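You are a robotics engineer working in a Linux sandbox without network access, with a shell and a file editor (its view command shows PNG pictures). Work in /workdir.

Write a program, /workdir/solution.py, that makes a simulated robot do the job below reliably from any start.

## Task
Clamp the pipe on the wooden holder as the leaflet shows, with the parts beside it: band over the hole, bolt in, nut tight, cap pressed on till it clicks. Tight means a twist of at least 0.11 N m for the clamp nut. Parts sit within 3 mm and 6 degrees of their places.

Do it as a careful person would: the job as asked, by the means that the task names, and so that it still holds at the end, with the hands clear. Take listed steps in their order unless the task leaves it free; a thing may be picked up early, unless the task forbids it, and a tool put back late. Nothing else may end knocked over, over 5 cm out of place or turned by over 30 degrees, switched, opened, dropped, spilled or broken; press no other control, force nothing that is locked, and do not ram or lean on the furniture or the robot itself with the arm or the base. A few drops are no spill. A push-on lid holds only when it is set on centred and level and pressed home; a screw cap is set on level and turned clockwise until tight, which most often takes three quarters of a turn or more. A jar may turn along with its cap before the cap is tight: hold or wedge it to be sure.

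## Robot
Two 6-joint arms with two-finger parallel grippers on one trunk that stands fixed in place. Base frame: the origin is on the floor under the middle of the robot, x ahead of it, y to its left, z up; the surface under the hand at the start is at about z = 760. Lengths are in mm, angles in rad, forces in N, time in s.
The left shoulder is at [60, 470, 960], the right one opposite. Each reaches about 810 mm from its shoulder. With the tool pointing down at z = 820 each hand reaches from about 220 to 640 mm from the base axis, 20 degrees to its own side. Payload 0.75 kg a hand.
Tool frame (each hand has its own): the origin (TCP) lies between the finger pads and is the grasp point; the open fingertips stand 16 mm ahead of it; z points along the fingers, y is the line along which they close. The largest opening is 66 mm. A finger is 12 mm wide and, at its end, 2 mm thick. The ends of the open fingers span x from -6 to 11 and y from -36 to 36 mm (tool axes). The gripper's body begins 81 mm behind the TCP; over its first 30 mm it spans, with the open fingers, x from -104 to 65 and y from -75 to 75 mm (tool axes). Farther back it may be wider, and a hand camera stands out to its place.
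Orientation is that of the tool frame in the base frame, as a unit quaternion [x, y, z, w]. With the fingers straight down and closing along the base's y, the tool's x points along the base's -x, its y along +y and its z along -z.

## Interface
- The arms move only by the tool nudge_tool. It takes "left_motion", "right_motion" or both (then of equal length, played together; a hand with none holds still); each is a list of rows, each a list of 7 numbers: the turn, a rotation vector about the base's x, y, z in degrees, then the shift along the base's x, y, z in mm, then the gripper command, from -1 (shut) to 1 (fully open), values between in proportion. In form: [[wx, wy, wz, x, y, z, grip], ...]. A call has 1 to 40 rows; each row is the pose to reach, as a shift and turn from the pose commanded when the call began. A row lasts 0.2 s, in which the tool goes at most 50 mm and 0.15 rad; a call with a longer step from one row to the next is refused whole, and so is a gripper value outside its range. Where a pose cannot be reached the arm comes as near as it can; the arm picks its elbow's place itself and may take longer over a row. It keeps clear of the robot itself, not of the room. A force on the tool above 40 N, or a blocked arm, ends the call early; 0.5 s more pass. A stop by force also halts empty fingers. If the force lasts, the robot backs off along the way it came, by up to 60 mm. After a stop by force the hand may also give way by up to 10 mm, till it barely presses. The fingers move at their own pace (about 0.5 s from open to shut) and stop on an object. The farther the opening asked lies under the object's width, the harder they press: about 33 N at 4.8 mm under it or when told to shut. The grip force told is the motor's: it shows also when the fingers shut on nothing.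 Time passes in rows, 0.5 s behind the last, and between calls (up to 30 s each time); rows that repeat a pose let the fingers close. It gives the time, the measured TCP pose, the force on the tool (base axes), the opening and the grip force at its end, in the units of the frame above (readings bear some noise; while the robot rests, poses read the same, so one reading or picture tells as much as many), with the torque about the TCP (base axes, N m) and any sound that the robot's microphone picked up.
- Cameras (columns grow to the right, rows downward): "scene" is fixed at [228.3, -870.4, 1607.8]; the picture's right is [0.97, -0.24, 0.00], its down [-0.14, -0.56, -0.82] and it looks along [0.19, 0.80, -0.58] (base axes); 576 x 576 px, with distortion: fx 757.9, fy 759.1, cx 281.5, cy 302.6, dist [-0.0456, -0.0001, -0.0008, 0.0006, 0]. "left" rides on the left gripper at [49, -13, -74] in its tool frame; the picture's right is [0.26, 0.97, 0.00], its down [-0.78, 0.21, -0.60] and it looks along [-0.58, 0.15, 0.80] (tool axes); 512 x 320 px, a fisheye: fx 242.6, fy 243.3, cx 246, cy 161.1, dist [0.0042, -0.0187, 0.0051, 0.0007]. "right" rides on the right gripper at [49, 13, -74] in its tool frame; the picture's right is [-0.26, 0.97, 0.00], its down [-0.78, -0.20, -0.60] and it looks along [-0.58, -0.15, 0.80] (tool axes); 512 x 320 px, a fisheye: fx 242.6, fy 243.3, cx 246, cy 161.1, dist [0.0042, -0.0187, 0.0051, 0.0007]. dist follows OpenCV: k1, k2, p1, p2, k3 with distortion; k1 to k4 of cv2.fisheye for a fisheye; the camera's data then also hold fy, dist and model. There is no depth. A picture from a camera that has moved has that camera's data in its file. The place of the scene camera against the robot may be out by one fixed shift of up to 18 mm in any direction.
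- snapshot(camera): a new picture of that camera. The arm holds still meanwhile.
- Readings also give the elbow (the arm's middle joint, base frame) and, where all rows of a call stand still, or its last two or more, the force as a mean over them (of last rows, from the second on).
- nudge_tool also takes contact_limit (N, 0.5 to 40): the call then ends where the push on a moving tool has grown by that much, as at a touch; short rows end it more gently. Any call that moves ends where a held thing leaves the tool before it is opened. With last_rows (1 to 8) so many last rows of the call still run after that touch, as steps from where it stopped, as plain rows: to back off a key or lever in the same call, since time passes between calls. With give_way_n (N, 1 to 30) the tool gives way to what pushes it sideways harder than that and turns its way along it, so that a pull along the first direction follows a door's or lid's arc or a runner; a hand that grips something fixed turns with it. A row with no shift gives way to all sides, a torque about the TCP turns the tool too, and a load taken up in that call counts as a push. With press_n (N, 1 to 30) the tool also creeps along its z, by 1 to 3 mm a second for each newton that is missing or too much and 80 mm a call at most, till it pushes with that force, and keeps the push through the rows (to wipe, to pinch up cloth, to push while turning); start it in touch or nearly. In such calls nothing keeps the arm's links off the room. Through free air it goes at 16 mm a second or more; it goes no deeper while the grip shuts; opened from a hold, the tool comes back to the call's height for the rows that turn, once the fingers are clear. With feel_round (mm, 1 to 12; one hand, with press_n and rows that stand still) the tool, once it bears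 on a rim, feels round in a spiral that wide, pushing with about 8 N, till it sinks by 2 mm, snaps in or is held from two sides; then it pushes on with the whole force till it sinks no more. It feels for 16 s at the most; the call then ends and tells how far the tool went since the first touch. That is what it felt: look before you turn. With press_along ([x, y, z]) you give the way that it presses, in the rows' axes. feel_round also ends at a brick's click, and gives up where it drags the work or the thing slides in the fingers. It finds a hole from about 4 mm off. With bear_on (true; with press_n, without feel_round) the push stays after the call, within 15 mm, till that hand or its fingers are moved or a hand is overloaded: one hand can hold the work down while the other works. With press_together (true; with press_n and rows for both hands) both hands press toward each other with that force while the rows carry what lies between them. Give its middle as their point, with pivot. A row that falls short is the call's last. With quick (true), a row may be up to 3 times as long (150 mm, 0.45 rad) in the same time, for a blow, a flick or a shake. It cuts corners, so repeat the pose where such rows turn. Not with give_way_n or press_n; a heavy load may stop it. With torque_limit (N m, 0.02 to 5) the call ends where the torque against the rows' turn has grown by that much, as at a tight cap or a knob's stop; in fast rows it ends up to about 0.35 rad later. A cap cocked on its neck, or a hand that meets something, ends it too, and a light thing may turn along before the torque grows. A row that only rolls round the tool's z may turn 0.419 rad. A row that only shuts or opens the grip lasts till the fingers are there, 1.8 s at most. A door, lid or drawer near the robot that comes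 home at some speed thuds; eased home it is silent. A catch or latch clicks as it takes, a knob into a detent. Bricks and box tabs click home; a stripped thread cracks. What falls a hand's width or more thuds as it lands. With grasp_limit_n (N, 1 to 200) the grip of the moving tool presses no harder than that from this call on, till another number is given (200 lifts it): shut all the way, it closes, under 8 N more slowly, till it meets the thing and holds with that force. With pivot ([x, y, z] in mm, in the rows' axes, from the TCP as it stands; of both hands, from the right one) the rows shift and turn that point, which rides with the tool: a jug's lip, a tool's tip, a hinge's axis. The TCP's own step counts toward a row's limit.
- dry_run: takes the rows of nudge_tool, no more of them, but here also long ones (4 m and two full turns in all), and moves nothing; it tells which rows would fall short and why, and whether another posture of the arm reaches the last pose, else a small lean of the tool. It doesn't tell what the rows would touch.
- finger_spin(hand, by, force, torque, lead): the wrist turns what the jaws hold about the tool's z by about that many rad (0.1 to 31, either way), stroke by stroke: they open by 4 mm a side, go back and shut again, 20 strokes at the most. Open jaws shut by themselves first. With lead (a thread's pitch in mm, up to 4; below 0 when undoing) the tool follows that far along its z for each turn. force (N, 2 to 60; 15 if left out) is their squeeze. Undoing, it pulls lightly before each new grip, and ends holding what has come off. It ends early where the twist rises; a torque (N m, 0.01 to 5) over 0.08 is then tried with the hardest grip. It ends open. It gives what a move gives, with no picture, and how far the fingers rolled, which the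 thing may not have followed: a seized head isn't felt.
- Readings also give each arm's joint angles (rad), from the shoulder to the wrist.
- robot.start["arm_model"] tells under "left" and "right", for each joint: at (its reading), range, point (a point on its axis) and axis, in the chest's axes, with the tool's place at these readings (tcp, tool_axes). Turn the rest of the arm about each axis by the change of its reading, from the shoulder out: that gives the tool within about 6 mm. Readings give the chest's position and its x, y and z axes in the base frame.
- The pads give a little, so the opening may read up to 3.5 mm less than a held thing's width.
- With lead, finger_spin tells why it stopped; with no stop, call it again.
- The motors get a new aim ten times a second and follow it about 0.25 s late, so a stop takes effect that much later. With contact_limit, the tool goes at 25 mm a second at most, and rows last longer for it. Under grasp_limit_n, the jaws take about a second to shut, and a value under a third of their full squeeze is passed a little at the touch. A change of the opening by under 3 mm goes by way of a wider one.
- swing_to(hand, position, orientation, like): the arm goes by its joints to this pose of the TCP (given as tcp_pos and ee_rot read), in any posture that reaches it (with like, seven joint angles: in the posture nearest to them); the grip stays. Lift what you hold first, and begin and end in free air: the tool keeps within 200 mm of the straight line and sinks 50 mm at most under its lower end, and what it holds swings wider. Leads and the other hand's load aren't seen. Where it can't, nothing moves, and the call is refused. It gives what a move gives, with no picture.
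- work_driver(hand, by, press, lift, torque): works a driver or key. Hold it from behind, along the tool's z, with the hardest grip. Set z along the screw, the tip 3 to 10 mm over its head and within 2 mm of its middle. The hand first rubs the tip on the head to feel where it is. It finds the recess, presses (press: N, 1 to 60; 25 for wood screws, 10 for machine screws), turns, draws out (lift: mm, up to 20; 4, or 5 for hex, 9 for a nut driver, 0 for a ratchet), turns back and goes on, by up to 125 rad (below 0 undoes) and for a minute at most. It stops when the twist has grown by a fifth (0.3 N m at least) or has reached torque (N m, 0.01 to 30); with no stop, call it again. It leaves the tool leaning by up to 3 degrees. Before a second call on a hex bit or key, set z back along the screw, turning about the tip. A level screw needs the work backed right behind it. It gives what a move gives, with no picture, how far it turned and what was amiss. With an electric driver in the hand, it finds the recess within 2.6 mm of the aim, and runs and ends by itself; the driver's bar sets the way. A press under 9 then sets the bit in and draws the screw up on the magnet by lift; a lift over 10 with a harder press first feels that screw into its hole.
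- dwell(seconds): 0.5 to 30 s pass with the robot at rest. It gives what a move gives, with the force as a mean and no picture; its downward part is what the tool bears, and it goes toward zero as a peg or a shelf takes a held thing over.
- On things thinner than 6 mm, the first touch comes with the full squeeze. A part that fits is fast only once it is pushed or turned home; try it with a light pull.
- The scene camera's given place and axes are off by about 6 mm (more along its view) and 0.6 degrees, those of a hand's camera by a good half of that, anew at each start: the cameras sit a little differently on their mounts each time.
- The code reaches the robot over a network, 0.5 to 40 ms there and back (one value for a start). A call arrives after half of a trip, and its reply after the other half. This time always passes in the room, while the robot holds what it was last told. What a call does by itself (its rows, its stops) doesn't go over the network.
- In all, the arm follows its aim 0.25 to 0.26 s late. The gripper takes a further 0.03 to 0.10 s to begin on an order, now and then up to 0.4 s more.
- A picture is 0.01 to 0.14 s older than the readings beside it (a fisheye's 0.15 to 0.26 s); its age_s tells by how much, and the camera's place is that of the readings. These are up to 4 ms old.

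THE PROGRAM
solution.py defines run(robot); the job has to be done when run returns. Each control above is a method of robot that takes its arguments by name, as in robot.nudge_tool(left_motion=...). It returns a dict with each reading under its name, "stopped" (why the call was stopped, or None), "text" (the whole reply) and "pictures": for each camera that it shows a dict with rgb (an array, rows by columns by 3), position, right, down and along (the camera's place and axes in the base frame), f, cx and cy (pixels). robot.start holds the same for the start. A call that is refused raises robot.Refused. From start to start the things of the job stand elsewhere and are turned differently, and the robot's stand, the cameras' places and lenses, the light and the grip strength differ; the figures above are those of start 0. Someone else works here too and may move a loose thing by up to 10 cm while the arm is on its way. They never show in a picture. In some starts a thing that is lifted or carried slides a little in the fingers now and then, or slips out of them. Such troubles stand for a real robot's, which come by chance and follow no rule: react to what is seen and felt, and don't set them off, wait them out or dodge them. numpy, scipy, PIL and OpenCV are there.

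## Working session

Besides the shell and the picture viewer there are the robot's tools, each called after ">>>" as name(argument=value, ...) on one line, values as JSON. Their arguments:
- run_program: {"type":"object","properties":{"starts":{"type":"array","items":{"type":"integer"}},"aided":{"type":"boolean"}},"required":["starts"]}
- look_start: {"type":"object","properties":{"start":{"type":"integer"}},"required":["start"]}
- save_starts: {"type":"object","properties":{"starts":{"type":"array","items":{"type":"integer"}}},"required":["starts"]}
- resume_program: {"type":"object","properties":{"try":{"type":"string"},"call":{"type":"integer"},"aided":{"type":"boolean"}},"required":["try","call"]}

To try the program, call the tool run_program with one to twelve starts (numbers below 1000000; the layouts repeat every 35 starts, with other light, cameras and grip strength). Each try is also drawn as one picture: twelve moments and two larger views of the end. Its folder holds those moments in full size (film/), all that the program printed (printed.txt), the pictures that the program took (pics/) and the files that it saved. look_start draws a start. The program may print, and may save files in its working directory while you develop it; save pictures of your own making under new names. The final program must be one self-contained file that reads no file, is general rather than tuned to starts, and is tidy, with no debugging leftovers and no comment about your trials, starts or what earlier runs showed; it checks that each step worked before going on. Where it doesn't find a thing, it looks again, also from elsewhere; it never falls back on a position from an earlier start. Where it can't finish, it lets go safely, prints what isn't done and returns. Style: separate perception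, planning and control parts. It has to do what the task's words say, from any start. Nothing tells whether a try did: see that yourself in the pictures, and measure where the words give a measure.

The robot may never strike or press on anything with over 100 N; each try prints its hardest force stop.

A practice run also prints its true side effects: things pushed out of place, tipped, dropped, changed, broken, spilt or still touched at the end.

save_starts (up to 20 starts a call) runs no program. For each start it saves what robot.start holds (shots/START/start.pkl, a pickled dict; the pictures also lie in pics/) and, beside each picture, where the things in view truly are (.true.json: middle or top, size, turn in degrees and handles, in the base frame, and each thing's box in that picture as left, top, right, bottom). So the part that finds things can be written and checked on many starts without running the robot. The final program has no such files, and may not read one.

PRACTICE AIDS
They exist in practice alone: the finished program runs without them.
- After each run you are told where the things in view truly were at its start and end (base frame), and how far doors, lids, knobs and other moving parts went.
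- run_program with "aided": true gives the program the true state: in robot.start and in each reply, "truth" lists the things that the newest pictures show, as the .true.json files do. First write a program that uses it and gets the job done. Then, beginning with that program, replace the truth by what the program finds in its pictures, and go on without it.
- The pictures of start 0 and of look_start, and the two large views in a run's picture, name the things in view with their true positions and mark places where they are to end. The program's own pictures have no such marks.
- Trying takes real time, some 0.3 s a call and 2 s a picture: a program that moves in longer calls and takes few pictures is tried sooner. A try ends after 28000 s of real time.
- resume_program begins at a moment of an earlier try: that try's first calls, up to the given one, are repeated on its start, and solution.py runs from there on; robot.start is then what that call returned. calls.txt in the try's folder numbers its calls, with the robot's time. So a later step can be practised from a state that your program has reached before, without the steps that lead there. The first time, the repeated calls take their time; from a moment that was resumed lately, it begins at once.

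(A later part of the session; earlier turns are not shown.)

```bash
cd /workdir; cat src/c_*.py src/d_*.py src/e_*.py
```

```text
# ======================================================================================
# Perception: the shapes of the fingers and of the things of the job
# ======================================================================================

TIP_Z, TIP_X = 16.3, 3.5   # the fingertips' end and their middle, in the tool frame


def finger_edges(gap):
    """The outline of both fingers as the hand's camera sees it, in the tool frame."""
    strokes = []
    for s in (-1, 1):
        def at(x, out, z):
            return x, s * (gap / 2 + out), z
        strokes += [Stroke([at(7.2, 0, TIP_Z), at(-0.2, 0, TIP_Z)], s * -Z, DARK, 1.0),
                    Stroke([at(-1.16, 0, TIP_Z), at(-24.5, 6.3, -50)], s * -X, DARK, 2.5),
                    Stroke([at(8.16, 2.75, TIP_Z), at(15.65, 17.84, -20)], s * X, DARK, 2.0)]
    return strokes


def finger_pieces(gap):
    """The corners of the convex pieces of both fingers, in the tool frame."""
    blade = [(8.2, 0, TIP_Z), (8.2, 2.8, TIP_Z), (-1.2, 0, TIP_Z), (-1.2, 2.8, TIP_Z),
             (-28, 7.2, -60), (20, 6, -40), (19.8, 26.2, -40), (-10, 30, -60)]
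    knuckle = [(12 + 13 * np.cos(a), out, -52 + 13 * np.sin(a))
               for a in np.arange(8) * np.pi / 4 for out in (6, 36)]
    root = [(x, out, z) for x, z in ((-27, -58), (18, -58), (18, -80), (-27, -80))
            for out in (7, 45)]
    return [np.add(corners, (0, gap / 2, 0)) * (1, side, 1)
            for side in (-1, 1) for corners in (blade, knuckle, root)]


def hand_solids(gap):
    """A hand as it stands in the other camera's way."""
    body = [((-32, 66), (-34, 34), (-115, -66)), ((-32, 32), (-75, 75), (-115, -78)),
            ((-104, 38), (-38, 38), (-235, -81))]
    return [Hull(corners) for corners in finger_pieces(gap)] + [box(*b, weight=0) for b in body]


def mask_fingers(picture, mount, gap):
    """Marks the pixels that the fingers cover as unusable."""
    covered = np.zeros_like(picture.usable)
    for corners in finger_pieces(gap):
        points = np.vstack([(s * corners[:, None] + (1 - s) * corners).reshape(-1, 3)
                            for s in (0.25, 0.5)])
        pixels = picture.project(apply(inverse(mount), points))
        cv2.fillConvexPoly(covered, cv2.convexHull(np.round(pixels).astype(np.int32)), 1)
    disc = cv2.getStructuringElement(cv2.MORPH_ELLIPSE, (7, 7))
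    picture.usable[cv2.dilate(covered, disc) > 0] = 0


# The holder's frame lies on the table under the hole: y runs along the pipe toward its fixed
# end, x away from the robot. The band's frame is the same, but lies on the pipe's axis.
TABLE_Z = 760.0
PIPE_Z, PIPE_END, PIPE_R, BLOCK_Z = 50.0, -79.2, 13.35, 37.0
ALONG_Y = spin(X, -np.pi / 2)
ON_PIPE = pose((0, 0, PIPE_Z))


def circle(x, y, z, radius, n=8):
    a = np.linspace(0, 2 * np.pi, n + 1)
    return np.c_[x + radius * np.cos(a), y + radius * np.sin(a), z + 0 * a]


def mark_on_pipe(radius, n):
    points = circle(0, 0, 0, radius, n)
    points[:, 2] = PIPE_Z + np.sqrt(13.75 ** 2 - points[:, 0] ** 2)
    return points


HOLDER = [
    Cylinder(13.6, PIPE_END, 70, ON_PIPE @ ALONG_Y, PALE, rims=(True, False)),
    Cylinder(13.6, 88, 120, ON_PIPE @ ALONG_Y, PALE, rims=(False, False)),
    Cylinder(13.6, 70, 150, ON_PIPE @ ALONG_Y, weight=0),
    box((-59.9, -20.8), (-28.1, 28.1), (17.5, BLOCK_Z), kind=PALE, step=3),
    box((-62.1, 35.4), (-110.3, 150), (0, 17.5), step=7, weight=0.7),
    box((-28, 28), (70.2, 86.8), (17.5, 36.4), weight=0.7),
    box((-28, 28), (120.2, 136.8), (17.5, 36.4), weight=0.7),
    Stroke(mark_on_pipe(6.65, 16), Z, PLAIN, 3),
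    Stroke(mark_on_pipe(1.75, 8), Z, DARK, 2),
    *(Stroke(circle(x, y, 18.2, 3.4), Z, PALE, 3) for x in (-53.2, 26.9) for y in (-101.4, 142)),
]


LUG_TIP, LUG_HALF, LUG_TOP, SLOT_END = -47.3, 14.6, 7.0, -27.8
BAND_Z, DROOP = 49.3, -5.4   # how the loose band hangs: its height, and its lugs' fall in degrees


def forked_lug(z0, z1, weight):
    style = dict(kind=PALE, step=2.5, weight=weight)
    prong = [(LUG_TIP, -LUG_HALF), (SLOT_END, -LUG_HALF), (SLOT_END, -5.2), (-43.2, -5.2),
             (LUG_TIP, -7.0)]
    return [Prism(prong, z0, z1, skip=(1,), **style),
            Prism([(x, -y) for x, y in prong[::-1]], z0, z1, skip=(2,), **style),
            box((SLOT_END, -14.5), (-LUG_HALF, LUG_HALF), (z0, z1), skip=(1, 3), **style),
            box((SLOT_END, -27), (-5.2, 5.2), (z0, z1), skip=(0, 1, 2), **style)]


BAND = [Cylinder(15.4, -38, 38, ALONG_Y, PALE, 3), *forked_lug(4.9, LUG_TOP, 1.0),
        *forked_lug(-LUG_TOP, -4.9, 0.7)]


def hexagon(across):
    a = np.arange(6) * np.pi / 3
    return across / np.sqrt(3) * np.c_[np.cos(a), np.sin(a)]


# The small parts stand on the origins of their frames.
CAP_R, CAP_H, NUT_H, BOLT_H = 16.5, 27.0, 8.3, 30.0
CAP = [Cylinder(CAP_R, 0, CAP_H - 2.3, None, PALE, 3), Stroke(circle(0, 0, 0, 13.5, 24), Z, DARK, 3)]
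NUT = [Prism(hexagon(14.3), 0, NUT_H, None, PALE, 2), Stroke(circle(0, 0, NUT_H, 4.8, 16), Z, DARK)]
BOLT = [Cylinder(10, 2.5, 5, None, PALE, 2.5, sides=False),
        box((-4.8, 4.8), (-4.8, 4.8), (5, 10), weight=0),
        Cylinder(4.7, 10, BOLT_H - 1, None, PALE, 2, rims=(False, False)),
        Stroke(circle(0, 0, BOLT_H, 3.8, 16), Z, PALE, 1.5)]
SOCKET = [Cylinder(9.5, 0, 63, None, PLAIN, 4, 0.6, rims=(True, False)),
          Stroke(circle(0, 0, 64, 9.3, 20), Z, PALE, 2.5)]

PAGE = pose((-72, 0, 2)) @ spin(Y, 30 * DEG) @ pose(rot=np.array([-Y, Z, -X]).T)
LEAFLET = [Stroke(apply(PAGE, [(x, y, 0) for x, y in corners]), PAGE[:3, 2], kind, 12, weight)
           for corners, kind, weight in (
               ([(-151, 0), (151, 0), (151, 212), (-151, 212), (-151, 0)], PALE, 1.0),
               ([(-140, 88), (140, 88)], PLAIN, 0.5))]
LEAFLET.append(Hull([(x, y, z) for x, z in ((-70, 0), (76, 0), (35, 184)) for y in (-150, 150)]))

BOLT_X, BOLT_Z = SLOT_END - 6, BLOCK_Z + 1   # where the bolt stands when it is home in the slots
NUT_SEAT = PIPE_Z + LUG_TOP
THREAD_START = BOLT_Z + BOLT_H - 1.2         # the nut's height when it has just caught the thread
CAP_DEPTH = 18.6                             # how far the cap goes over the pipe
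MOUTHS = {'band': pose(38 * Y), 'cap': spin(X, -np.pi / 2)}   # each with its y out of the part


def on_pipe(name, depth, rise=0.0, nose=0.0):
    """A part with its mouth so far over the pipe's end, raised, and tipped down."""
    return pose((0, PIPE_END + depth, PIPE_Z + rise)) @ spin(X, -nose * DEG) @ inverse(MOUTHS[name])


def depth_on_pipe(name, place):
    return (place @ MOUTHS[name])[1, 3] - PIPE_END


SHAPES = {'holder': HOLDER, 'leaflet': LEAFLET, 'band': BAND, 'bolt': BOLT, 'nut': NUT, 'cap': CAP,
          'socket': SOCKET}
LOOSE = ('band', 'cap', 'socket', 'bolt', 'nut')

# The ways in which each part rests on the table, the usual one first, each with the number of
# directions that it takes to try them all.
RESTS = {
    'band': [(pose((0, 0, 15.3)) @ spin(Y, -11 * DEG), 12)],
    'bolt': [(np.eye(4), 1), (pose((-12, 0, 10.6)) @ spin(Y, 101.4 * DEG), 12)],
    'nut': [(np.eye(4), 1)],
    'cap': [(np.eye(4), 1), (pose((-CAP_H / 2, 0, CAP_R)) @ spin(Y, np.pi / 2), 12),
            (pose(CAP_H * Z) @ spin(Y, np.pi), 1)],
    'socket': [(np.eye(4), 1)],
}


def resting_poses(name, x, y, ways=slice(None)):
    return [pose((x, y, TABLE_Z)) @ spin(Z, 2 * np.pi * k / count) @ rest
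            for rest, count in RESTS[name][ways] for k in range(count)]


def sliding(at, shift, degrees):
    """The covariance of a thing that rests on a level surface, in its own axes."""
    return carried(pose(rot=at[:3, :3].T), spread((shift, shift, 0.2), np.array([0.25, 0.25, degrees])))

# ======================================================================================
# Geometry of the arms
# ======================================================================================

SIDES = ('left', 'right')
SHOULDERS = {'left': np.array([60.0, 470, 960]), 'right': np.array([60.0, -470, 960])}
UPPER_ARM, FOREARM, HAND = np.array([59.55, 0, 300]), 300.0, 199.7
STRAIGHTEST = 0.42   # the elbow is never told to go straighter
JOINT_LOW = np.array([-2.9, -1.7, 0.53, -2.2, 0.15, -2.95])
JOINT_HIGH = np.array([2.9, 1.195, 2.75, 2.2, 2.1, 2.95])
DOWN = np.diag([-1.0, 1.0, -1.0])


def other_side(side):
    return SIDES[1 - SIDES.index(side)]


def joints_of(side, reply):
    """The six joint angles of a reply, signed alike for both arms."""
    q = np.array(reply[side + '_joint angles'], float)[[0, 1, 3, 4, 5, 6]]
    return q * (-1, 1, 1, -1, 1, -1) if side == 'left' else q


def chain(side, q):
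    """The tool's pose, the joints' places, and each joint's motion as (shift, turn) columns."""
    at, rot, places, axes = SHOULDERS[side], np.eye(3), [], []
    for angle, axis, link in zip(q, (Z, Y, Y, Z, Y, Z),
                                 (0 * Z, UPPER_ARM, FOREARM * Z, 0 * Z, 0 * Z, HAND * Z)):
        places.append(at)
        axes.append(rot @ axis)
        rot = rot @ turn(axis * angle)
        at = at + rot @ link
    return pose(at, rot), np.array(places), np.hstack([np.cross(places, axes), axes]).T


def forward(side, q):
    return chain(side, q)[0]


def solve(side, tools):
    """Joint angles for one tool pose or a stack of them; beyond reach, the nearest."""
    tools = np.asarray(tools)
    rot = tools[..., :3, :3]
    x, y, z = np.moveaxis(tools[..., :3, 3] - HAND * rot[..., 2] - SHOULDERS[side], -1, 0)
    waist, out = np.arctan2(y, x), np.hypot(x, y)
    upper, skewed = np.linalg.norm(UPPER_ARM), np.arctan2(UPPER_ARM[0], UPPER_ARM[2])
    bend = np.arccos(np.clip((out ** 2 + z ** 2 - upper ** 2 - FOREARM ** 2)
                             / (2 * upper * FOREARM), -1, np.cos(STRAIGHTEST - skewed)))
    lean = np.arctan2(out, z) - np.arctan2(FOREARM * np.sin(bend), upper + FOREARM * np.cos(bend))
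    c, s, cw, sw = np.cos(lean + bend), np.sin(lean + bend), np.cos(waist), np.sin(waist)
    forearm = np.array([[cw * c, sw * c, -s], [-sw, cw, 0 * c], [cw * s, sw * s, c]])
    m = np.moveaxis(forearm, (0, 1), (-2, -1)) @ rot
    return np.stack([waist, lean - skewed, bend + skewed, np.arctan2(m[..., 1, 2], m[..., 0, 2]),
                     np.arccos(np.clip(m[..., 2, 2], -1, 1)),
                     np.arctan2(m[..., 2, 1], -m[..., 2, 0])], -1)


def joint_room(q):
    """How far the nearest joint is from the end of its useful range; below 0 out of reach."""
    return np.minimum(q - JOINT_LOW, JOINT_HIGH - q).min(-1)

# ======================================================================================
# Perception: one Kalman filter for the arms' hidden errors and the places of the things
# ======================================================================================

JOINT_OFFSETS = np.diag([20, 22, 25, 45, 30, 60.0]) ** 2 * 1e-6
WOBBLE = spread(0.9, 0.3)   # what joint offsets leave unexplained; it changes with the posture
MOUNT_ERROR = spread(2.8, 0.35)
FIT_ERROR = spread(0.15, 0.15)


class Belief:
    """A tree of frames: each tool hangs on its arm, and cameras and things on any frame."""

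    def __init__(self):
        self.slots, self.parents, self.values, self.joints = {}, {}, {}, {}
        self.cov, self.known = np.zeros((0, 0)), set()
        self.mounted = set()   # the parts that are on the holder, in place or not

    def add_arm(self, side, q, mount):
        self.joints[side] = q
        self.put(side + ' arm', None, np.zeros(6), JOINT_OFFSETS)
        self.put(side, side + ' arm', np.eye(4), WOBBLE)
        self.put(side + ' camera', side, mount, MOUNT_ERROR)

    def put(self, name, parent, value, cov):
        """Sets a frame anew, forgetting all that was known of it."""
        if name not in self.slots:
            self.slots[name] = slice(len(self.cov), len(self.cov) + 6)
            self.cov = np.pad(self.cov, (0, 6))
        slot = self.slots[name]
        self.known.add(name)
        self.parents[name], self.values[name] = parent, value
        self.cov[slot], self.cov[:, slot] = 0, 0
        self.cov[slot, slot] = cov

    def loosen(self, name, cov):
        self.cov[self.slots[name], self.slots[name]] += cov

    def drop(self, name):
        """The thing is gone from its place, which is kept only as a hint where to search."""
        self.known.discard(name)
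        self.mounted.discard(name)

    def reframe(self, name, change):
        """Moves a thing's own frame within the thing."""
        rate, slot = np.eye(len(self.cov)), self.slots[name]
        rate[slot, slot] = adjoint(inverse(change))
        self.cov = rate @ self.cov @ rate.T
        self.values[name] = self.values[name] @ change

    def moved(self, side, q):
        way = np.linalg.norm(q - self.joints[side])
        self.joints[side] = q
        kept, slot = np.exp(-way / 1.2 - min(way, 0.02)), self.slots[side]
        self.values[side] = twist_pose(kept * twist_of(self.values[side]))
        self.cov[slot] *= kept
        self.cov[:, slot] *= kept
        self.loosen(side, (1 - kept ** 2) * WOBBLE)

    def _trace(self, name):
        """A frame's pose in the base frame, and how it moves with the filter's state."""
        if name is None:
            return np.eye(4), np.zeros((6, len(self.cov)))
        at, rate = self._trace(self.parents[name])
        if name.endswith(' arm'):
            side = name.split()[0]
            at, _, rate[:, self.slots[name]] = chain(side, self.joints[side] + self.values[name])
        else:
            at = at @ self.values[name]
            rate[:, self.slots[name]] = adjoint(at)
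        return at, rate

    def _relation(self, frame, name):
        (a, rate_a), (b, rate_b) = self._trace(frame), self._trace(name)
        return inverse(a) @ b, adjoint(inverse(b)) @ (rate_b - rate_a)

    def at(self, name, frame=None):
        return self._relation(frame, name)[0]

    def doubt(self, name, frame=None):
        """The covariance of a thing's pose against a frame, in the thing's own axes."""
        rate = self._relation(frame, name)[1]
        return rate @ self.cov @ rate.T

    def hang(self, name, parent):
        """From now on the thing moves with this parent."""
        at, rate = self._relation(parent, name)
        change = np.eye(len(self.cov))
        change[self.slots[name]] = rate
        self.cov = change @ self.cov @ change.T
        self.parents[name], self.values[name] = parent, at

    def learn(self, frame, name, at, info, pull=np.zeros(6)):
        """Takes in that the thing was found at this pose in the frame, with this information."""
        before, step = dict(self.values), np.zeros(len(self.cov))
        for _ in range(3):
            expected, rate = self._relation(frame, name)
            shared = self.cov @ rate.T
            gain = shared @ np.linalg.inv(np.eye(6) + info @ (rate @ shared + FIT_ERROR))
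            step = gain @ (pull + info @ (twist_of(inverse(expected) @ at) + rate @ step))
            for key, slot in self.slots.items():
                self.values[key] = before[key] + step[slot] if key.endswith(' arm') \
                    else before[key] @ twist_pose(step[slot])
        self.cov -= gain @ info @ shared.T
        self.cov = (self.cov + self.cov.T) / 2

    def joints_for(self, side, tools):
        """The joint readings at which the tool truly stands at these poses."""
        return solve(side, np.asarray(tools) @ inverse(self.values[side])) \
            - self.values[side + ' arm']

    def tool_at(self, side, q):
        return forward(side, q + self.values[side + ' arm']) @ self.values[side]
```

```bash
cd /workdir; cat src/f_*.py src/g_*.py
```

```text
# ======================================================================================
# Perception: looking at things with the hands' cameras
# ======================================================================================


class Eyes:
    """Takes pictures and brings what they show into the belief."""

    def __init__(self, robot, belief, arms):
        self.robot, self.belief, self.arms = robot, belief, arms
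        self.necks = 0.0   # the votes of all pictures on the turn of the standing bolt's neck

    def picture(self, side, data=None):
        """A picture of a hand's camera; open fingers in it show how the camera is mounted."""
        data = data or self.robot.snapshot(camera=side)['pictures'][side]
        picture, camera, gap = Picture(data), side + ' camera', self.arms[side].gap
        picture.side, picture.camera = side, camera
        if gap > 20 and not self.arms[side].holding:
            fit = locate(picture, finger_edges(gap), self.belief.at(side, camera),
                         self.belief.doubt(side, camera) + spread(0.3, 0.1), tries=600, keep=1)
            if fit.support > 0.5:
                self.belief.learn(camera, side, fit.at, 0.3 * fit.info, 0.3 * fit.pull)
        picture.forget_maps()
        mask_fingers(picture, self.belief.at(camera, side), gap)
        picture.joints = self.belief.joints[side]
        return picture

    def in_the_way(self, picture, name):
        """(pose, solids) of all that may hide a thing, in the camera's frame."""
        belief, hand = self.belief, other_side(picture.side)
        return [(belief.at(other, picture.camera), solids) for other, solids in
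                [*SHAPES.items(), (hand, hand_solids(self.arms[hand].gap))]
                if other != name and other in belief.known]

    def fit(self, picture, name, slack=0.0):
        at = self.belief.at(name, picture.camera)
        doubt = 1.5 * self.belief.doubt(name, picture.camera) + FIT_ERROR + slack
        return locate(picture, SHAPES[name], at, doubt, seen_from(at, self.in_the_way(picture, name)),
                      tries=1000, keep=2)

    def see(self, picture, name, least=0.25, slack=0.0):
        """Looks for a thing where it is believed to be; tells how surely it was there, or 0."""
        fit = self.fit(picture, name, slack)
        if fit.support < least or fit.count < 20:
            return 0.0
        self.belief.loosen(name, slack)
        self.belief.learn(picture.camera, name, fit.at, fit.info, fit.pull)
        if name == 'bolt' and self.belief.parents[name] == 'holder':
            self.read_neck(picture)
        return fit.support

    def see_held(self, pictures, name):
        """Sees how a part sits in the fingers, in which it may have slid or swung."""
        self.belief.loosen(name, spread(0.3, 1.0))
        return any([self.see(picture, name) for picture in pictures]) \
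            or any(self.see(picture, name, 0.33, spread(2.5, 8)) for picture in pictures)

    def read_neck(self, picture):
        at = self.belief.at('bolt', 'holder')
        if at[2, 2] > 0.9:
            self.necks += neck_scores(picture, self.belief.at('holder', picture.camera) @ pose(at[:3, 3]))
            self.belief.reframe('bolt', spin(Z, wrap(NECK_TURNS[self.necks.argmax()] - yaw_of(at), np.pi / 2)))

    def discover(self, picture, name, guesses, cov, least):
        """The pose of a large thing near one of many guesses, or None; all in the base frame."""
        camera = self.belief.at(picture.camera)
        guesses = [at for at in inverse(camera) @ guesses
                   if picture.shows(picture.project(apply(at, BULK[name][:, :3]))).mean() > 0.2]
        fits = best_fits(picture, SHAPES[name], guesses, cov, self.in_the_way(picture, name), 3)
        return camera @ fits[0].at if fits and fits[0].support > least and fits[0].count > 45 else None

    def stand(self, picture, name, at, cov):
        """Takes in a thing that was newly found standing at a pose."""
        self.belief.put(name, None, at, cov)
        self.see(picture, name)

    def find_holder(self, picture):
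        guesses = [pose((x, y, TABLE_Z)) for x in range(420, 601, 60) for y in range(-60, 321, 60)]
        at = self.discover(picture, 'holder', guesses, spread((22, 22, 6), (2, 2, 5)), 0.36)
        if at is not None:
            self.stand(picture, 'holder', upright(at), spread((100, 100, 0.3), (0.01, 0.01, 10)))

    def find_leaflet(self, picture):
        guesses = [self.belief.at('holder') @ pose((x, y, 0)) @ spin(Z, yaw * DEG)
                   for x in (130, 180) for y in range(-80, 161, 60) for yaw in (-16, 0, 16)]
        at = self.discover(picture, 'leaflet', guesses, spread((16, 20, 3), (1, 1, 5)), 0.38)
        if at is not None:
            self.stand(picture, 'leaflet', upright(at), spread((15, 15, 0.3), (0.1, 0.1, 3)))

    def on_table(self, name, at, shift, degrees):
        """A part rests on the table at about this pose."""
        self.belief.put(name, 'holder', self.belief.at(None, 'holder') @ at, sliding(at, shift, degrees))
        if name == 'bolt':
            self.necks = 0.0

    def find_flats(self, picture):
        """Finds how the nut is turned, whatever was thought of that before."""
        at = self.belief.at('nut', picture.camera)
        cov = 1.5 * self.belief.doubt('nut', picture.camera)
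        cov[5], cov[:, 5] = 0, 0
        guesses = [at @ spin(Z, angle * DEG) for angle in (-30, -15, 0, 15)]
        fit = best_fits(picture, NUT, guesses, cov + spread(0.3, (0, 0, 6)),
                        self.in_the_way(picture, 'nut'), 4)[0]
        self.belief.reframe('nut', spin(Z, yaw_of(inverse(at) @ fit.at)))
        self.belief.loosen('nut', spread(0, (0, 0, 4)))

    # ---- parts on the holder, which can move in few ways only ----

    def band_on_pipe(self, y, roll):
        """The band hangs on the pipe, along which it slides and round which it rolls."""
        self.belief.put('band', 'holder', hanging(y, roll), spread((0.15, 1, 0.15), (0.2, 2, 0.3)))

    def bolt_in_slot(self, x):
        """The bolt stands on the block, with its neck in the band's slot."""
        self.belief.put('bolt', 'band', pose((x, 0, BOLT_Z - BAND_Z)), spread((0.6, 0.3, 0.3), 0.7))

    def nut_on_bolt(self, height, yaw):
        """The nut is on the bolt's thread, at this height and turn."""
        self.belief.put('nut', 'bolt', pose((height - BOLT_Z) * Z) @ spin(Z, yaw),
                        spread((0.3, 0.3, 0.7), (0.5, 0.5, 4)))

    def best_place(self, pictures, name, places, shifts, costs=0.0):
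        """Of some places on the holder, each moved by each shift, the one that suits the pictures."""
        scores = -np.asarray(costs)
        for picture in pictures:
            holder, others = self.belief.at('holder', picture.camera), self.in_the_way(picture, name)
            scores = scores + [scan(picture, SHAPES[name], at, shifts @ holder[:3, :3].T, seen_from(at, others))
                               for at in holder @ np.array(places)]
        place, shift = np.unravel_index(scores.argmax(), scores.shape)
        return pose(shifts[shift]) @ places[place]

    def confirm(self, pictures, name):
        return max(self.see(picture, name, 0.2) for picture in pictures)

    def find_band_on_pipe(self, pictures):
        y = np.clip(self.belief.at('band', 'holder')[1, 3], -90, 10)
        for _ in range(2):
            shifts = np.arange(-45, min(46, 34 - y))
            at = self.best_place(pictures, 'band', [hanging(y, roll) for roll in np.arange(-35, 23, 2.5)],
                                 np.outer(shifts, Y), 0.008 * np.abs(shifts))
            y, before = at[1, 3], y
            if abs(y - before) < 12:
                break
        self.band_on_pipe(y, roll_of(at))
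        return self.confirm(pictures, 'band')

    def find_bolt_in_slot(self, pictures):
        y = self.belief.at('band', 'holder')[1, 3]
        places = [pose((x, y, BOLT_Z)) for x in np.arange(BOLT_X + 0.5, -48, -0.5)]
        self.bolt_in_slot(self.best_place(pictures, 'bolt', places, np.outer((-0.5, 0, 0.5), Y))[0, 3])
        return self.confirm(pictures, 'bolt')

    def find_nut_on_bolt(self, pictures, heights=np.linspace(NUT_SEAT, THREAD_START, 6)):
        x, y, _ = self.belief.at('bolt', 'holder')[:3, 3]
        places = [pose((x, y, z)) @ spin(Z, yaw * DEG) for z in heights for yaw in range(0, 60, 10)]
        shifts = np.arange(-6, BOLT_X + 1 - x, 0.5)
        at = self.best_place(pictures, 'nut', places, np.outer(shifts, X), 0.04 * np.abs(shifts))
        self.bolt_in_slot(at[0, 3])
        self.nut_on_bolt(at[2, 3], yaw_of(at))
        return self.confirm(pictures, 'nut')

    def find_cap_on_pipe(self, pictures):
        at = self.best_place(pictures, 'cap', [on_pipe('cap', 12)], np.outer(np.arange(-8, 9, 0.5), Y))
        self.belief.put('cap', 'holder', at, spread((0.4, 0.4, 0.7), 1))
        return self.confirm(pictures, 'cap')

    def find_mounted(self, pictures, name):
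        """Finds a part on the holder; tells how surely it is there."""
        return {'band': self.find_band_on_pipe, 'bolt': self.find_bolt_in_slot,
                'nut': self.find_nut_on_bolt, 'cap': self.find_cap_on_pipe}[name](pictures)


def hanging(y, roll):
    return pose((0, y, BAND_Z)) @ spin(Y, roll * DEG)


def upright(at):
    return pose((*at[:2, 3], TABLE_Z), turn(Z * yaw_of(at)))


def roll_of(band):
    """By how many degrees the band's lugs are raised."""
    return np.arctan2(band[0, 2], band[2, 2]) / DEG


NECK_TURNS = np.arange(-45, 45, 2.0) * DEG


def neck_scores(picture, at):
    """How well each turn of the square neck suits the outline seen on the bolt's head."""
    eye = inverse(at)[:3, 3]
    step = 1.2 * np.linalg.norm(eye) / picture.focal[0]
    shifts = np.array([(x, y, 5) for x in np.linspace(-0.6, 0.6, 5) for y in np.linspace(-0.6, 0.6, 5)])
    scores = []
    for angle in NECK_TURNS:
        faces = circle(0, 0, 0, 1, 4)[:4] @ turn(Z * angle).T
        faces = faces[faces @ unit(eye) > -0.1]
        normals = np.repeat(faces, 9, 0)
        along = np.tile(np.linspace(-4.3, 4.3, 9), len(faces))[:, None]
        points = shifts[:, None] + 4.8 * normals + along * np.cross(Z, normals)
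        outer, inner = (picture.sample(picture.features, picture.project(apply(at, points + s * normals)))
                        for s in (step, -step))
        change = np.maximum(0.3 * np.linalg.norm(outer - inner, axis=-1) + (outer - inner)[..., 1], 0)
        scores.append(((change / (change + 0.08)).mean(1) - 0.1 * (shifts[:, :2] ** 2).sum(1)).max())
    return np.array(scores)

# ======================================================================================
# Perception: searching the table
# ======================================================================================

PALE_TOPS = {'band': (13, 26), 'cap': (16, 26), 'socket': (9.5, 64), 'bolt': (10, 5),
             'nut': (7.7, 8)}   # the radius and height of what stands out from the wood


class Survey:
    """Pictures of the table, laid onto one grid in which pale things stand out from the wood."""

    CELL = 2.0

    def __init__(self, belief, middle, reach):
        self.belief, self.pictures = belief, []
        self.corner = np.subtract(middle[:2], reach)
        count = np.int32(np.multiply(reach, (2, 2)) / self.CELL)
        self.cells = self.corner + self.CELL * np.moveaxis(np.indices(count), 0, -1)

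    def add(self, *pictures):
        """Adds pictures, and places all of them by what is now known of the arms."""
        self.pictures += pictures
        for picture in self.pictures:
            picture.forget_maps()
            picture.at = self.belief.tool_at(picture.side, picture.joints) \
                @ self.belief.at(picture.camera, picture.side)

    def open_places(self):
        """Points of the table where a loose part may lie."""
        points = self.cells[6::12, 6::12].reshape(-1, 2)
        points = np.c_[points, np.full(len(points), TABLE_Z + 10)]
        x, y, _ = apply(self.belief.at(None, 'holder'), points).T
        taken = (x > -62) & (x < 60) & (y > -110) & (y < 150)
        if 'leaflet' in self.belief.known:
            x, y, _ = apply(self.belief.at(None, 'leaflet'), points).T
            taken |= (x > -85) & (y > -150)
        return points[~taken]

    def views_of(self, points):
        return sum((self.shown(picture, points, 340)[0] for picture in self.pictures), np.zeros(len(points)))

    @staticmethod
    def shown(picture, points, within=400):
        """Which of these points the picture shows near and steep enough, and at which pixels."""
        local = apply(inverse(picture.at), points)
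        pixels, far = picture.project(local), np.linalg.norm(local, axis=-1)
        steep = picture.at[2, 3] - points[..., 2] > 0.5 * far
        return picture.shows(pixels) & (far < within) & steep, pixels

    def layer(self, picture, height):
        """The picture's greyness on the grid at a height, and where it is shown."""
        points = np.dstack([self.cells, np.full(self.cells.shape[:2], TABLE_Z + height)])
        shown, pixels = self.shown(picture, points)
        return picture.sample(picture.grey, pixels), shown

    def standing_out(self, name):
        """How much each cell looks like the part's middle, over all pictures."""
        radius, height = np.divide(PALE_TOPS[name], (self.CELL, 1))
        size = 2 * int(0.8 * radius) + 1
        disc = cv2.getStructuringElement(cv2.MORPH_ELLIPSE, (size, size))
        ring = np.round(circle(0, 0, 0, 1.25 * radius + 2)[:8, :2]).astype(int)
        total, views = 0.0, 0.7
        for picture in self.pictures:
            grey, shown = self.layer(picture, height)
            shown = cv2.erode(np.uint8(shown), disc)
            soft = cv2.blur(grey, (3, 3))
            around = np.sort([np.roll(soft, step, (0, 1)) for step in ring], 0)
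            inside = np.minimum(cv2.filter2D(grey, -1, disc / disc.sum()), 0.09)
            gain = inside - around[3 if name == 'band' else 5]
            gain = cv2.dilate(np.maximum(gain, 0), np.ones((3, 3), np.uint8))
            total, views = total + shown * gain / (gain + 0.06), views + shown
        return cv2.GaussianBlur(total / views, (0, 0), 1.0)

    def candidates(self, name, shunned, count):
        """The likeliest places of a part, away from other things and from shunned places."""
        belief, score = self.belief, self.standing_out(name)
        taken = [np.c_[apply(belief.at(other), bulk[:, :3])[:, :2], bulk[:, 3]]
                 for other, bulk in BULK.items() if other != name and other in belief.known]
        places = []
        for x, y, radius in np.vstack(taken + [(*p, 4) for p in shunned]):
            self._blank(score, (x, y), radius + 0.5 * PALE_TOPS[name][0])
        while len(places) < count and score.max() > max(0.15, 0.55 * places[0][0] if places else 0):
            cell = np.unravel_index(score.argmax(), score.shape)
            places.append((score[cell], self.cells[cell]))
            self._blank(score, self.cells[cell], 2.2 * PALE_TOPS[name][0])
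        return places

    def _blank(self, score, place, radius):
        row, col = np.round((place - self.corner) / self.CELL)
        cv2.circle(score, (int(col), int(row)), int(radius / self.CELL), 0, -1)

    def find(self, name, shunned=(), ways=slice(None), count=3):
        """(worth, pose) of the place and pose that suit the pictures best."""
        belief, best = self.belief, (0.0, None)
        things = [(belief.at(other), SHAPES[other]) for other in SHAPES
                  if other != name and other in belief.known]
        for score, place in self.candidates(name, shunned, count):
            top = np.r_[place, TABLE_Z + PALE_TOPS[name][1]]
            rim = np.vstack([top, circle(*top, 35 if name == 'band' else 16)])
            pictures = sorted((p for p in self.pictures if self.shown(p, top)[0]),
                              key=lambda p: np.linalg.norm(p.at[:3, 3] - top)
                              / self.shown(p, rim)[0].mean() ** 2)[:3]
            if not pictures:
                continue
            first, fits = pictures[0], []
            back = inverse(first.at)
            for way in range(len(RESTS[name]))[ways]:
                guesses = resting_poses(name, *place, slice(way, way + 1))
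                cov = sliding(guesses[0], 14 if name == 'band' else 3.5, 13)
                fits += best_fits(first, SHAPES[name], back @ guesses, cov,
                                  [(back @ at, solids) for at, solids in things])[:len(guesses)]
            for fit in fits:
                at = first.at @ fit.at
                others = [(inverse(at) @ there, solids) for there, solids in things]
                seen = [fit] + [locate(p, SHAPES[name], inverse(p.at) @ at, sliding(at, 2.5, 5), others,
                                       tries=500, keep=1) for p in pictures[1:]]
                support = (sum(f.support * f.count for f in seen) + 0.2 * 30) \
                    / (sum(f.count for f in seen) + 30)
                best = max(best, (support + 0.4 * score, at), key=lambda b: b[0])
            for picture in pictures:
                picture.forget_maps()
        return best

    def bare_wood(self):
        """A function that tells how far places are from anything not seen to be bare wood."""
        wood, views = 0.0, 0.01
        for picture in self.pictures:
            grey, shown = self.layer(picture, 0)
            if shown.any():
                wood = wood + shown * (grey < np.percentile(grey[shown], 30) + 0.1)
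                views = views + shown
        clear = cv2.medianBlur(np.uint8(wood / views > 0.45), 7)
        room = cv2.distanceTransform(np.pad(clear, 1), cv2.DIST_L2, 3)[1:-1, 1:-1] * self.CELL
        corner, last = self.corner, np.subtract(room.shape, 1)
        return lambda places: room[tuple(np.clip((places - corner) / Survey.CELL, 0, last).astype(int).T)]
```

```bash
cd /workdir; cat src/h_*.py src/i_*.py
```

```text
# ======================================================================================
# Planning: what is in the way, routes, and places to look from
# ======================================================================================

def balls(radius, *spans):
    """Balls (x, y, z, radius) on a grid; each span is a value or (first, last, count)."""
    grid = np.meshgrid(*(np.linspace(*s) if np.ndim(s) else s for s in spans))
    return np.c_[np.reshape(grid, (3, -1)).T, np.full(grid[0].size, radius)]


BULK = {
    'holder': np.vstack([balls(14, 0, (-66, 150, 16), PIPE_Z),
                         balls(9, (-52, -29, 3), (-20, 20, 4), BLOCK_Z - 9),
                         balls(9, (-54, 27, 6), (-102, 142, 16), 9),
                         balls(11, (-20, 20, 3), (78, 128, 2), 28)]),
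    'leaflet': np.vstack([balls(22, x, (-134, 134, 10), z) for x, z in (
        (-52, 8), (-37, 33), (-23, 58), (-8, 83), (6, 108), (21, 134), (38, 168), (-10, 8), (25, 8),
        (58, 8), (50, 60), (45, 115))]),
    'band': np.vstack([balls(16, 0, (-26, 26, 5), 0), balls(8, (-41, -20, 3), (-8, 8, 3), 0)]),
    'bolt': np.vstack([balls(10, 0, 0, 1), balls(5.5, 0, 0, (12, 25, 3))]),
    'nut': balls(8.3, 0, 0, 1.5),
    'cap': balls(17.5, 0, 0, (4, 12, 2)),
    'socket': balls(10.5, 0, 0, (5, 56, 6)),
}
HAND_BULK = np.vstack([balls(32, 0, (-30, 30, 2), -10), balls(58, (-60, 25, 3), 0, -105),
                       balls(52, 0, (-40, 40, 2), -85), balls(58, 0, 0, -160)])


def hand_boxes(side, gap):
    """The hand as boxes in the tool frame: their middles and half sizes."""
    g, c = gap / 2, -13 if side == 'left' else 13
    spans = [((-32, 32), (-75, 75), (-115, -78)), ((-104, -30), (-32, 32), (-140, -81)),
             ((30, 66), (c - 19, c + 19), (-115, -66)), ((-38, 38), (-38, 38), (-235, -110))]
    for x, (inner, outer), z in (
            ((-4, 10), (0, 6), (7, TIP_Z)), ((-7.5, 12), (0, 11), (-3, 7)), ((-14, 16), (0, 18), (-20, -3)),
            ((-21, 21), (2, 26), (-38, -20)), ((-26, 21), (4, 16), (-54, -38)),
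            ((-11, 25), (16, 37), (-54, -38)), ((-28, 26), (5, 44), (-80, -54))):
        spans += [(x, (g + inner, g + outer), z), (x, (-g - outer, -g - inner), z)]
    spans = np.array(spans, float)
    return spans.mean(2), (spans[..., 1] - spans[..., 0]) / 2


def easy_bearing(side, target):
    """The direction, in degrees, in which an arm looks at a point with least strain."""
    return 0.7 * np.arctan2(*(target - SHOULDERS[side])[1::-1]) / DEG


class Planner:
    """Answers where an arm can go, from the belief."""

    def __init__(self, belief, arms):
        self.belief, self.arms = belief, arms
        self.booked = {side: [] for side in SIDES}   # postures that an arm is about to take

    def obstacles(self, side, ignore=()):
        belief, other = self.belief, other_side(side)
        found = [np.c_[apply(belief.at(name), bulk[:, :3]), bulk[:, 3]]
                 for name, bulk in BULK.items()
                 if name in belief.known and name not in ignore and belief.parents[name] != side]
        for q in [] if 'arm' in ignore else [belief.joints[other], *self.booked[other]]:
            tool, places, _ = chain(other, q)
            limbs = np.vstack([along_line(a, b, 50)[0] for a, b in zip(places[1:3], places[2:4])])
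            found += [np.c_[apply(tool, HAND_BULK[:, :3]), HAND_BULK[:, 3]],
                      np.c_[limbs, np.full(len(limbs), 65)]]
        return np.vstack(found)

    def height(self, side, tools, gap):
        """How far the hand is over the table; the fingertips are allowed close to it."""
        middles, halves = hand_boxes(side, gap)
        up = tools[..., 2, :3]
        heights = tools[..., 2, 3:] + up @ middles.T - np.abs(up) @ halves.T - TABLE_Z
        return np.where(middles[:, 2] < -20, heights, 3.5 * heights + 9).min(-1)

    def room(self, side, tools, gap=None, ignore=()):
        """The least distance of the hand from the table and all things, for each pose."""
        tools, gap = np.reshape(tools, (-1, 4, 4)), self.arms[side].gap if gap is None else gap
        middles, halves = hand_boxes(side, gap)
        least = self.height(side, tools, gap)
        things = self.obstacles(side, ignore)
        for i, tool in enumerate(tools):
            local = (things[:, :3] - tool[:3, 3]) @ tool[:3, :3]
            near = np.abs(local + (20, 0, 105)).max(1) < 190 + things[:, 3]
            if near.any():
                outside = np.maximum(np.abs(local[near, None] - middles) - halves, 0)
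                least[i] = min(least[i], (np.sqrt((outside ** 2).sum(2)).min(1) - things[near, 3]).min())
        return least

    def load_room(self, side, tools):
        """The same for what the hand holds."""
        name = self.arms[side].holding
        if not name:
            return np.full(len(tools), np.inf)
        bulk, things = BULK[name], self.obstacles(side)
        local = apply(self.belief.at(name, side), bulk[:, :3])
        least = []
        for tool in tools:
            points = apply(tool, local)
            apart = np.linalg.norm(points[:, None] - things[:, :3], axis=2) - things[:, 3]
            least.append((np.minimum(apart.min(1), points[:, 2] - TABLE_Z) - bulk[:, 3]).min())
        return np.array(least)

    def _sweep(self, side, a, b):
        way = np.linalg.norm(forward(side, a)[:3, 3] - forward(side, b)[:3, 3])
        n = int(max(way / 28, np.abs(b - a).sum() / 0.14, np.linalg.norm(b[:3] - a[:3]) / 0.06)) + 1
        return list(np.linspace(a, b, n + 1)[1:])

    def route(self, side, goal, margin=22.0):
        """Joint readings that lead to a pose, over the things where the direct way is tight."""
        belief, start = self.belief, self.belief.joints[side]
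        end = belief.joints_for(side, goal)
        ends = [belief.at(side), goal]
        best = (-np.inf, None)
        for height, back in ((None, 0), (0, 0), (880, 0), (930, 0), (930, 60), (990, 60), (990, 140)):
            stops = [start, end]
            if height is not None:
                over = [pose((-back, 0, max(35, height - t[2, 3]))) @ t for t in ends]
                stops[1:1] = np.clip(belief.joints_for(side, over), JOINT_LOW, JOINT_HIGH)
            path = sum((self._sweep(side, a, b) for a, b in zip(stops, stops[1:])), [])
            tools = np.array(ends + [belief.tool_at(side, q) for q in path])
            room = np.minimum(self.room(side, tools), self.load_room(side, tools))
            wanted = np.min([np.full(len(tools), margin)] + [
                room[i] - 2 + 0.2 * np.linalg.norm(tools[:, :3, 3] - tools[i, :3, 3], axis=1)
                for i in (0, 1)], 0)
            tips = (tools @ (0, 0, TIP_Z, 1))[:, :3]
            floor = np.min([np.full(len(tools), TABLE_Z + 85)] + [
                tips[i, 2] - 12 + 0.6 * np.linalg.norm(tips[:, :2] - tips[i, :2], axis=1) for i in (0, 1)], 0)
            spare = min((room - wanted).min(), 0.3 * (tips[:, 2] - floor).min())
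            if spare >= 0:
                return path
            best = max(best, (spare, path), key=lambda option: option[0])
        return best[1]

    def view(self, side, target, distance, bearing, dip, stiffness=1.0, over=30.0):
        """A pose from which the camera sees a point, as near the wanted way as can be."""
        belief, rng = self.belief, np.random.default_rng(1)
        off = rng.standard_normal((500, 4)) * rng.uniform(0.1, 1, (500, 1)) * (45, 20, 18, 0.6)
        off[:, 3] = np.abs(off[:, 3])
        dips = np.clip(dip + off[:, 1], 10, 88)
        rot = Rotation.from_euler('ZYX', np.c_[bearing + off[:, 0], dips, off[:, 2]], True).as_matrix()
        cameras = np.tile(np.eye(4), (len(off), 1, 1))
        cameras[:, :3, :3] = rot @ np.array([Y, Z, X]).T
        cameras[:, :3, 3] = target - rot[..., 0] * distance * (1 + off[:, 3:])
        tools = cameras @ belief.at(side, side + ' camera')
        cost = ((off / (40 / stiffness, 20 / stiffness, 25, 0.25)) ** 2).sum(1)
        q = belief.joints_for(side, tools)
        cost[(joint_room(q) < 0.02) | (np.abs(q[:, 3]) > 1.7) | (tools[:, 2, 3] < TABLE_Z + over)] = np.inf
        other = other_side(side)
        in_way = hand_solids(self.arms[other].gap)
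        for i in np.argsort(cost)[:np.isfinite(cost).sum()]:
            spot, eye = apply(belief.at(None, other), [target, cameras[i, :3, 3]])
            if self.room(side, tools[i])[0] > 25 \
                    and not any(solid.hides(spot[None], eye, 0)[0] for solid in in_way):
                return tools[i]
        return None

# ======================================================================================
# Planning: how each part is held, and which arm does the work
# ======================================================================================

DETOUR = 3.0       # what setting a part down on the way is held to cost
BOLT_GRIP = 24.5   # the fingertips end this far up the bolt, so that they pass over the upper lug
BOLT_PAD = np.array([2.5, 0, TIP_Z])


class Grasp:
    """The tool's pose in a part's frame, given by the point of the pads that meets a spot."""

    def __init__(self, spot, rot, pad, width, cost, works=True):
        self.at, self.cost, self.works = pose(spot - rot @ pad, rot), cost, works
        self.width, self.opening = width, width + 14


def band_grasps():
    for end, lean, roll, flip in itertools.product((-1, 1), (0, 12, 24, 34), (-11, -3, 6), (-1, 1)):
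        rot = turn(-Y * roll * DEG) @ turn(-X * end * lean * DEG) @ turn(Z * flip * np.pi / 2) @ DOWN
        yield Grasp(Y * end * 23, rot, (1.5, 0, 10.5), 31.5,
                    ((lean - 20) / 25) ** 2 + ((roll + 8) / 16) ** 2 + 0.5 * (flip != end))
    for lean in (20, 32, 42):
        yield Grasp(X * -23, turn(-Y * lean * DEG) @ DOWN, (2, 0, 11), 29.2, 6, works=False)


def bolt_grasps():
    for yaw, lean in itertools.product((0, 22, 45, 68), (0, 7, 14, 21)):
        rot = turn(Z * yaw * DEG) @ turn(-Y * lean * DEG) @ DOWN
        yield Grasp(Z * BOLT_GRIP, rot, BOLT_PAD, 8.7, (lean / 9) ** 2 + 0.3 * (yaw > 0))
    for lean in (50, 60):
        yield Grasp(Z * 18, turn(-Y * lean * DEG) @ DOWN, (2.5, 0, TIP_Z - 3), 8.7, 5, works=False)


def nut_grasps():
    for lean in (0, 4, 8, 12, 22, 32):
        yield Grasp(Z * 5, turn(-Y * lean * DEG) @ DOWN, (0.3 + lean / 12, 0, TIP_Z - 3.2), 14.0,
                    (lean / 5) ** 2 if lean < 20 else 4, works=lean < 20)
    for askew, lean in itertools.product((-20, 20), (0, 12)):
        yield Grasp(Z * 5, turn(Z * askew * DEG) @ turn(-Y * lean * DEG) @ DOWN,
                    (1.5 + lean / 12, 0, TIP_Z - 3.2), 15.0, 5, works=False)


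def cap_grasps():
    for lean in (-140, -105, -90, -70, -50, -40, -30, -22, 0, 22, 30, 38, 50, 70, 90, 105):
        yield Grasp(Z * (17 if abs(lean) < 60 else 15), turn(Y * lean * DEG) @ DOWN, (1.5, 0, 8), 33.0,
                    min(((abs(lean) - 25) / 20) ** 2, 2.5), works=abs(lean) < 120)


def turns(count):
    return np.array([spin(Z, 2 * np.pi * k / count) for k in range(count)])


GRASPS = {'band': list(band_grasps()), 'bolt': list(bolt_grasps()), 'nut': list(nut_grasps()),
          'cap': list(cap_grasps())}
ALIKE = {'band': turns(1), 'bolt': turns(4), 'nut': turns(6), 'cap': turns(24)}
ALIKE_AT_WORK = dict(ALIKE, nut=turns(24))
NOSE = 13   # by how many degrees a mouth is tipped down to be hooked over the pipe's end
WORK = {   # where each part goes on the holder, from the start of its way to its place
    'band': [on_pipe('band', -12, 2, NOSE), pose((0, -60, PIPE_Z)), ON_PIPE],
    'bolt': [pose(p) for p in ((-64, -40, 45), (-45, -40, 41), (-40, 28, 42), (BOLT_X, 0, BOLT_Z))],
    'nut': [pose((BOLT_X, 0, z)) for z in (BOLT_Z + BOLT_H + 8, NUT_SEAT)],
    'cap': [on_pipe('cap', -12, 2, NOSE), on_pipe('cap', CAP_DEPTH)],
}


class Chooser:
    """Chooses arms, grasps, and places on the table where a part can be taken anew."""

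    def __init__(self, belief, planner):
        self.belief, self.planner = belief, planner
        self.bare = None   # tells how far places are from anything but bare table

    def strain(self, side, tools):
        """How awkward poses are for an arm: stretched, twisted, or out of reach."""
        q = solve(side, tools)
        cost = (np.maximum(0, 1.0 - q[..., 2]) / 0.3) ** 2 + (q[..., 3] / 1.2) ** 2 \
            + ((q[..., 5] - 0.5 * q[..., 0]) / 2.2) ** 2 + (np.maximum(0, 0.5 - q[..., 4]) / 0.2) ** 2
        beyond = np.maximum(0, -joint_room(q))
        return np.where(beyond > 0.08, np.inf, cost + 150 * beyond)

    def best_turn(self, side, name, grasp, places, alike, ignore):
        """The (cost, turn) of the part that suits the arm best at all of these places."""
        tools = np.asarray(places)[None] @ alike[:, None] @ grasp.at
        costs = self.strain(side, tools).max(1)
        costs[self.planner.height(side, tools, grasp.opening).min(1) < 1.5] = np.inf
        best = (np.inf, None)
        for i in np.argsort(costs):
            if costs[i] >= best[0]:
                break
            room = self.planner.room(side, tools[i], grasp.opening, (name, 'arm', *ignore)).min()
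            if room > -2.5:
                crowding = (max(0, 14 - room) / 7) ** 2 + 3 * max(0, 2 - room)
                best = min(best, (costs[i] + crowding, alike[i]), key=lambda b: b[0])
        return best

    def at_work(self, side, name, grasp):
        if not grasp.works:
            return np.inf, None
        ignore = ('band', 'bolt', 'holder') if name in ('bolt', 'nut') else ()
        return self.best_turn(side, name, grasp, self.belief.at('holder') @ WORK[name],
                              ALIKE_AT_WORK[name], ignore)

    def at_rest(self, side, name, grasp, at):
        return self.best_turn(side, name, grasp, [at, pose(30 * Z) @ at], ALIKE[name], ())

    def free_spots(self, name):
        """Places on bare table with room all round, and what their crowding costs."""
        holder = self.belief.at('holder')[:3, 3]
        spots = holder + [(x, y, 0) for x in range(-180, 121, 30) for y in range(-360, 151, 30)]
        things = self.planner.obstacles('left', (name, 'arm'))
        things = things[things[:, 2] < TABLE_Z + 70]
        size = np.linalg.norm(BULK[name][:, :2], axis=1).max() + 8
        room = (np.linalg.norm(spots[:, None, :2] - things[:, :2], axis=2) - things[:, 3]).min(1) - size
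        free = (room > 20) & (self.bare(spots[:, :2]) > size)
        return spots[free, :2], (np.maximum(0, 60 - room[free]) / 25) ** 2

    def rough_costs(self, side, name, grasp, spots):
        """The strain of a hold for each resting pose on each spot, whatever may be near."""
        tools = np.array(resting_poses(name, 0, 0))[:, None] @ ALIKE[name] @ grasp.at
        costs = np.full((len(tools), len(spots)), np.inf)
        for way, alike in np.argwhere(self.planner.height(side, tools, grasp.opening) > 1.5):
            placed = np.tile(tools[way, alike], (len(spots), 1, 1))
            placed[:, :2, 3] += spots
            costs[way] = np.minimum(costs[way], self.strain(side, placed))
        return costs.T.ravel()

    def as_held(self, side, name, width):
        at = self.belief.at(side, name)
        return Grasp(at[:3, 3], at[:3, :3], np.zeros(3), width, 0)

    def turn_at_work(self, side, name, grasp):
        """How a held part is best turned at its place; None if it sits badly in the fingers."""
        held = self.as_held(side, name, grasp.width)
        if name == 'bolt' and not -2.2 < apply(held.at, BOLT_PAD)[2] - BOLT_GRIP < 3:
            return None
        turn_of_part = self.at_work(side, name, held)[1]
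        off = twist_of(inverse(grasp.at) @ held.at)
        if turn_of_part is None and np.linalg.norm(off[:3]) < 5 and np.linalg.norm(off[3:]) < 10 * DEG:
            return self.at_work(side, name, grasp)[1]
        return turn_of_part

    def turn_as_mounted(self, name):
        """How a part that is on the holder already is turned against its place."""
        rot = WORK[name][-1][:3, :3].T @ self.belief.at(name, 'holder')[:3, :3]
        return max(ALIKE_AT_WORK[name], key=lambda alike: np.sum(alike[:3, :3] * rot))

    def free_place(self, side, name, width):
        """A pose on bare table at which a hand can set down the part that it holds, or None."""
        grasp, (spots, crowding) = self.as_held(side, name, width), self.free_spots(name)
        poses = [at for spot in spots for at in resting_poses(name, *spot)]
        if not poses:
            return None
        unusual = [4 * (way > 0) for way, (_, count) in enumerate(RESTS[name]) for _ in range(count)]
        costs = self.rough_costs(side, name, grasp, spots) + np.add.outer(crowding, unusual).ravel()
        for i in np.argsort(costs)[:40]:
            cost, alike = self.at_rest(side, name, grasp, poses[i])
            if np.isfinite(cost):
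                return poses[i] @ alike
        return None

    def plan(self, name, direct=False):
        """(side, grasp, turn, stop); stop is a pose to set the part down at first, or None."""
        holds = [(side, name, grasp) for side in SIDES for grasp in GRASPS[name]]
        takes = [self.at_rest(*hold, self.belief.at(name)) for hold in holds]
        own = np.array([hold[2].cost for hold in holds])
        first = np.array([cost for cost, _ in takes]) + 0.3 * own
        last = np.array([self.at_work(*hold)[0] for hold in holds]) + 0.7 * own
        best, stop = (first + last).argmin(), None
        total = first[best] + last[best]
        if not direct and not total < first.min() + last.min() + DETOUR:
            total, best, stop = self.detour(holds, first, last, own)
        if np.isfinite(total):
            return holds[best][0], holds[best][2], takes[best][1], stop

    def detour(self, holds, first, last, own):
        """The cheapest chain of holds with up to two stops; its links are checked as needed."""
        name = holds[0][1]
        spots, crowding = self.free_spots(name)
        poses = [at for spot in spots for at in resting_poses(name, *spot)]
        if not poses:
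            return (first + last).min(), (first + last).argmin(), None
        costs = np.array([self.rough_costs(*hold, spots) for hold in holds])
        extra, checked = DETOUR + np.repeat(crowding, len(poses) // len(spots)), {}
        for _ in range(200):
            to_go, chains = last, [[] for _ in holds]
            for _ in range(2):
                taking = costs + (to_go + 0.3 * own)[:, None]
                taker = taking.argmin(0)
                laying = 0.6 * costs + taking.min(0) + extra
                chains = [[(hold, at), (taker[at], at)] + chains[taker[at]]
                          if laying[hold, at] < to_go[hold] else chains[hold]
                          for hold, at in enumerate(laying.argmin(1))]
                to_go = np.minimum(to_go, laying.min(1))
            best = (first + to_go).argmin()
            unchecked = [link for link in chains[best] if link not in checked]
            if not unchecked:
                links = chains[best][:1]
                return first[best] + to_go[best], best, next((poses[k[1]] @ checked[k] for k in links), None)
            for hold, at in unchecked:
                costs[hold, at], checked[hold, at] = self.at_rest(*holds[hold], poses[at])
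        return (first + last).min(), (first + last).argmin(), None
```

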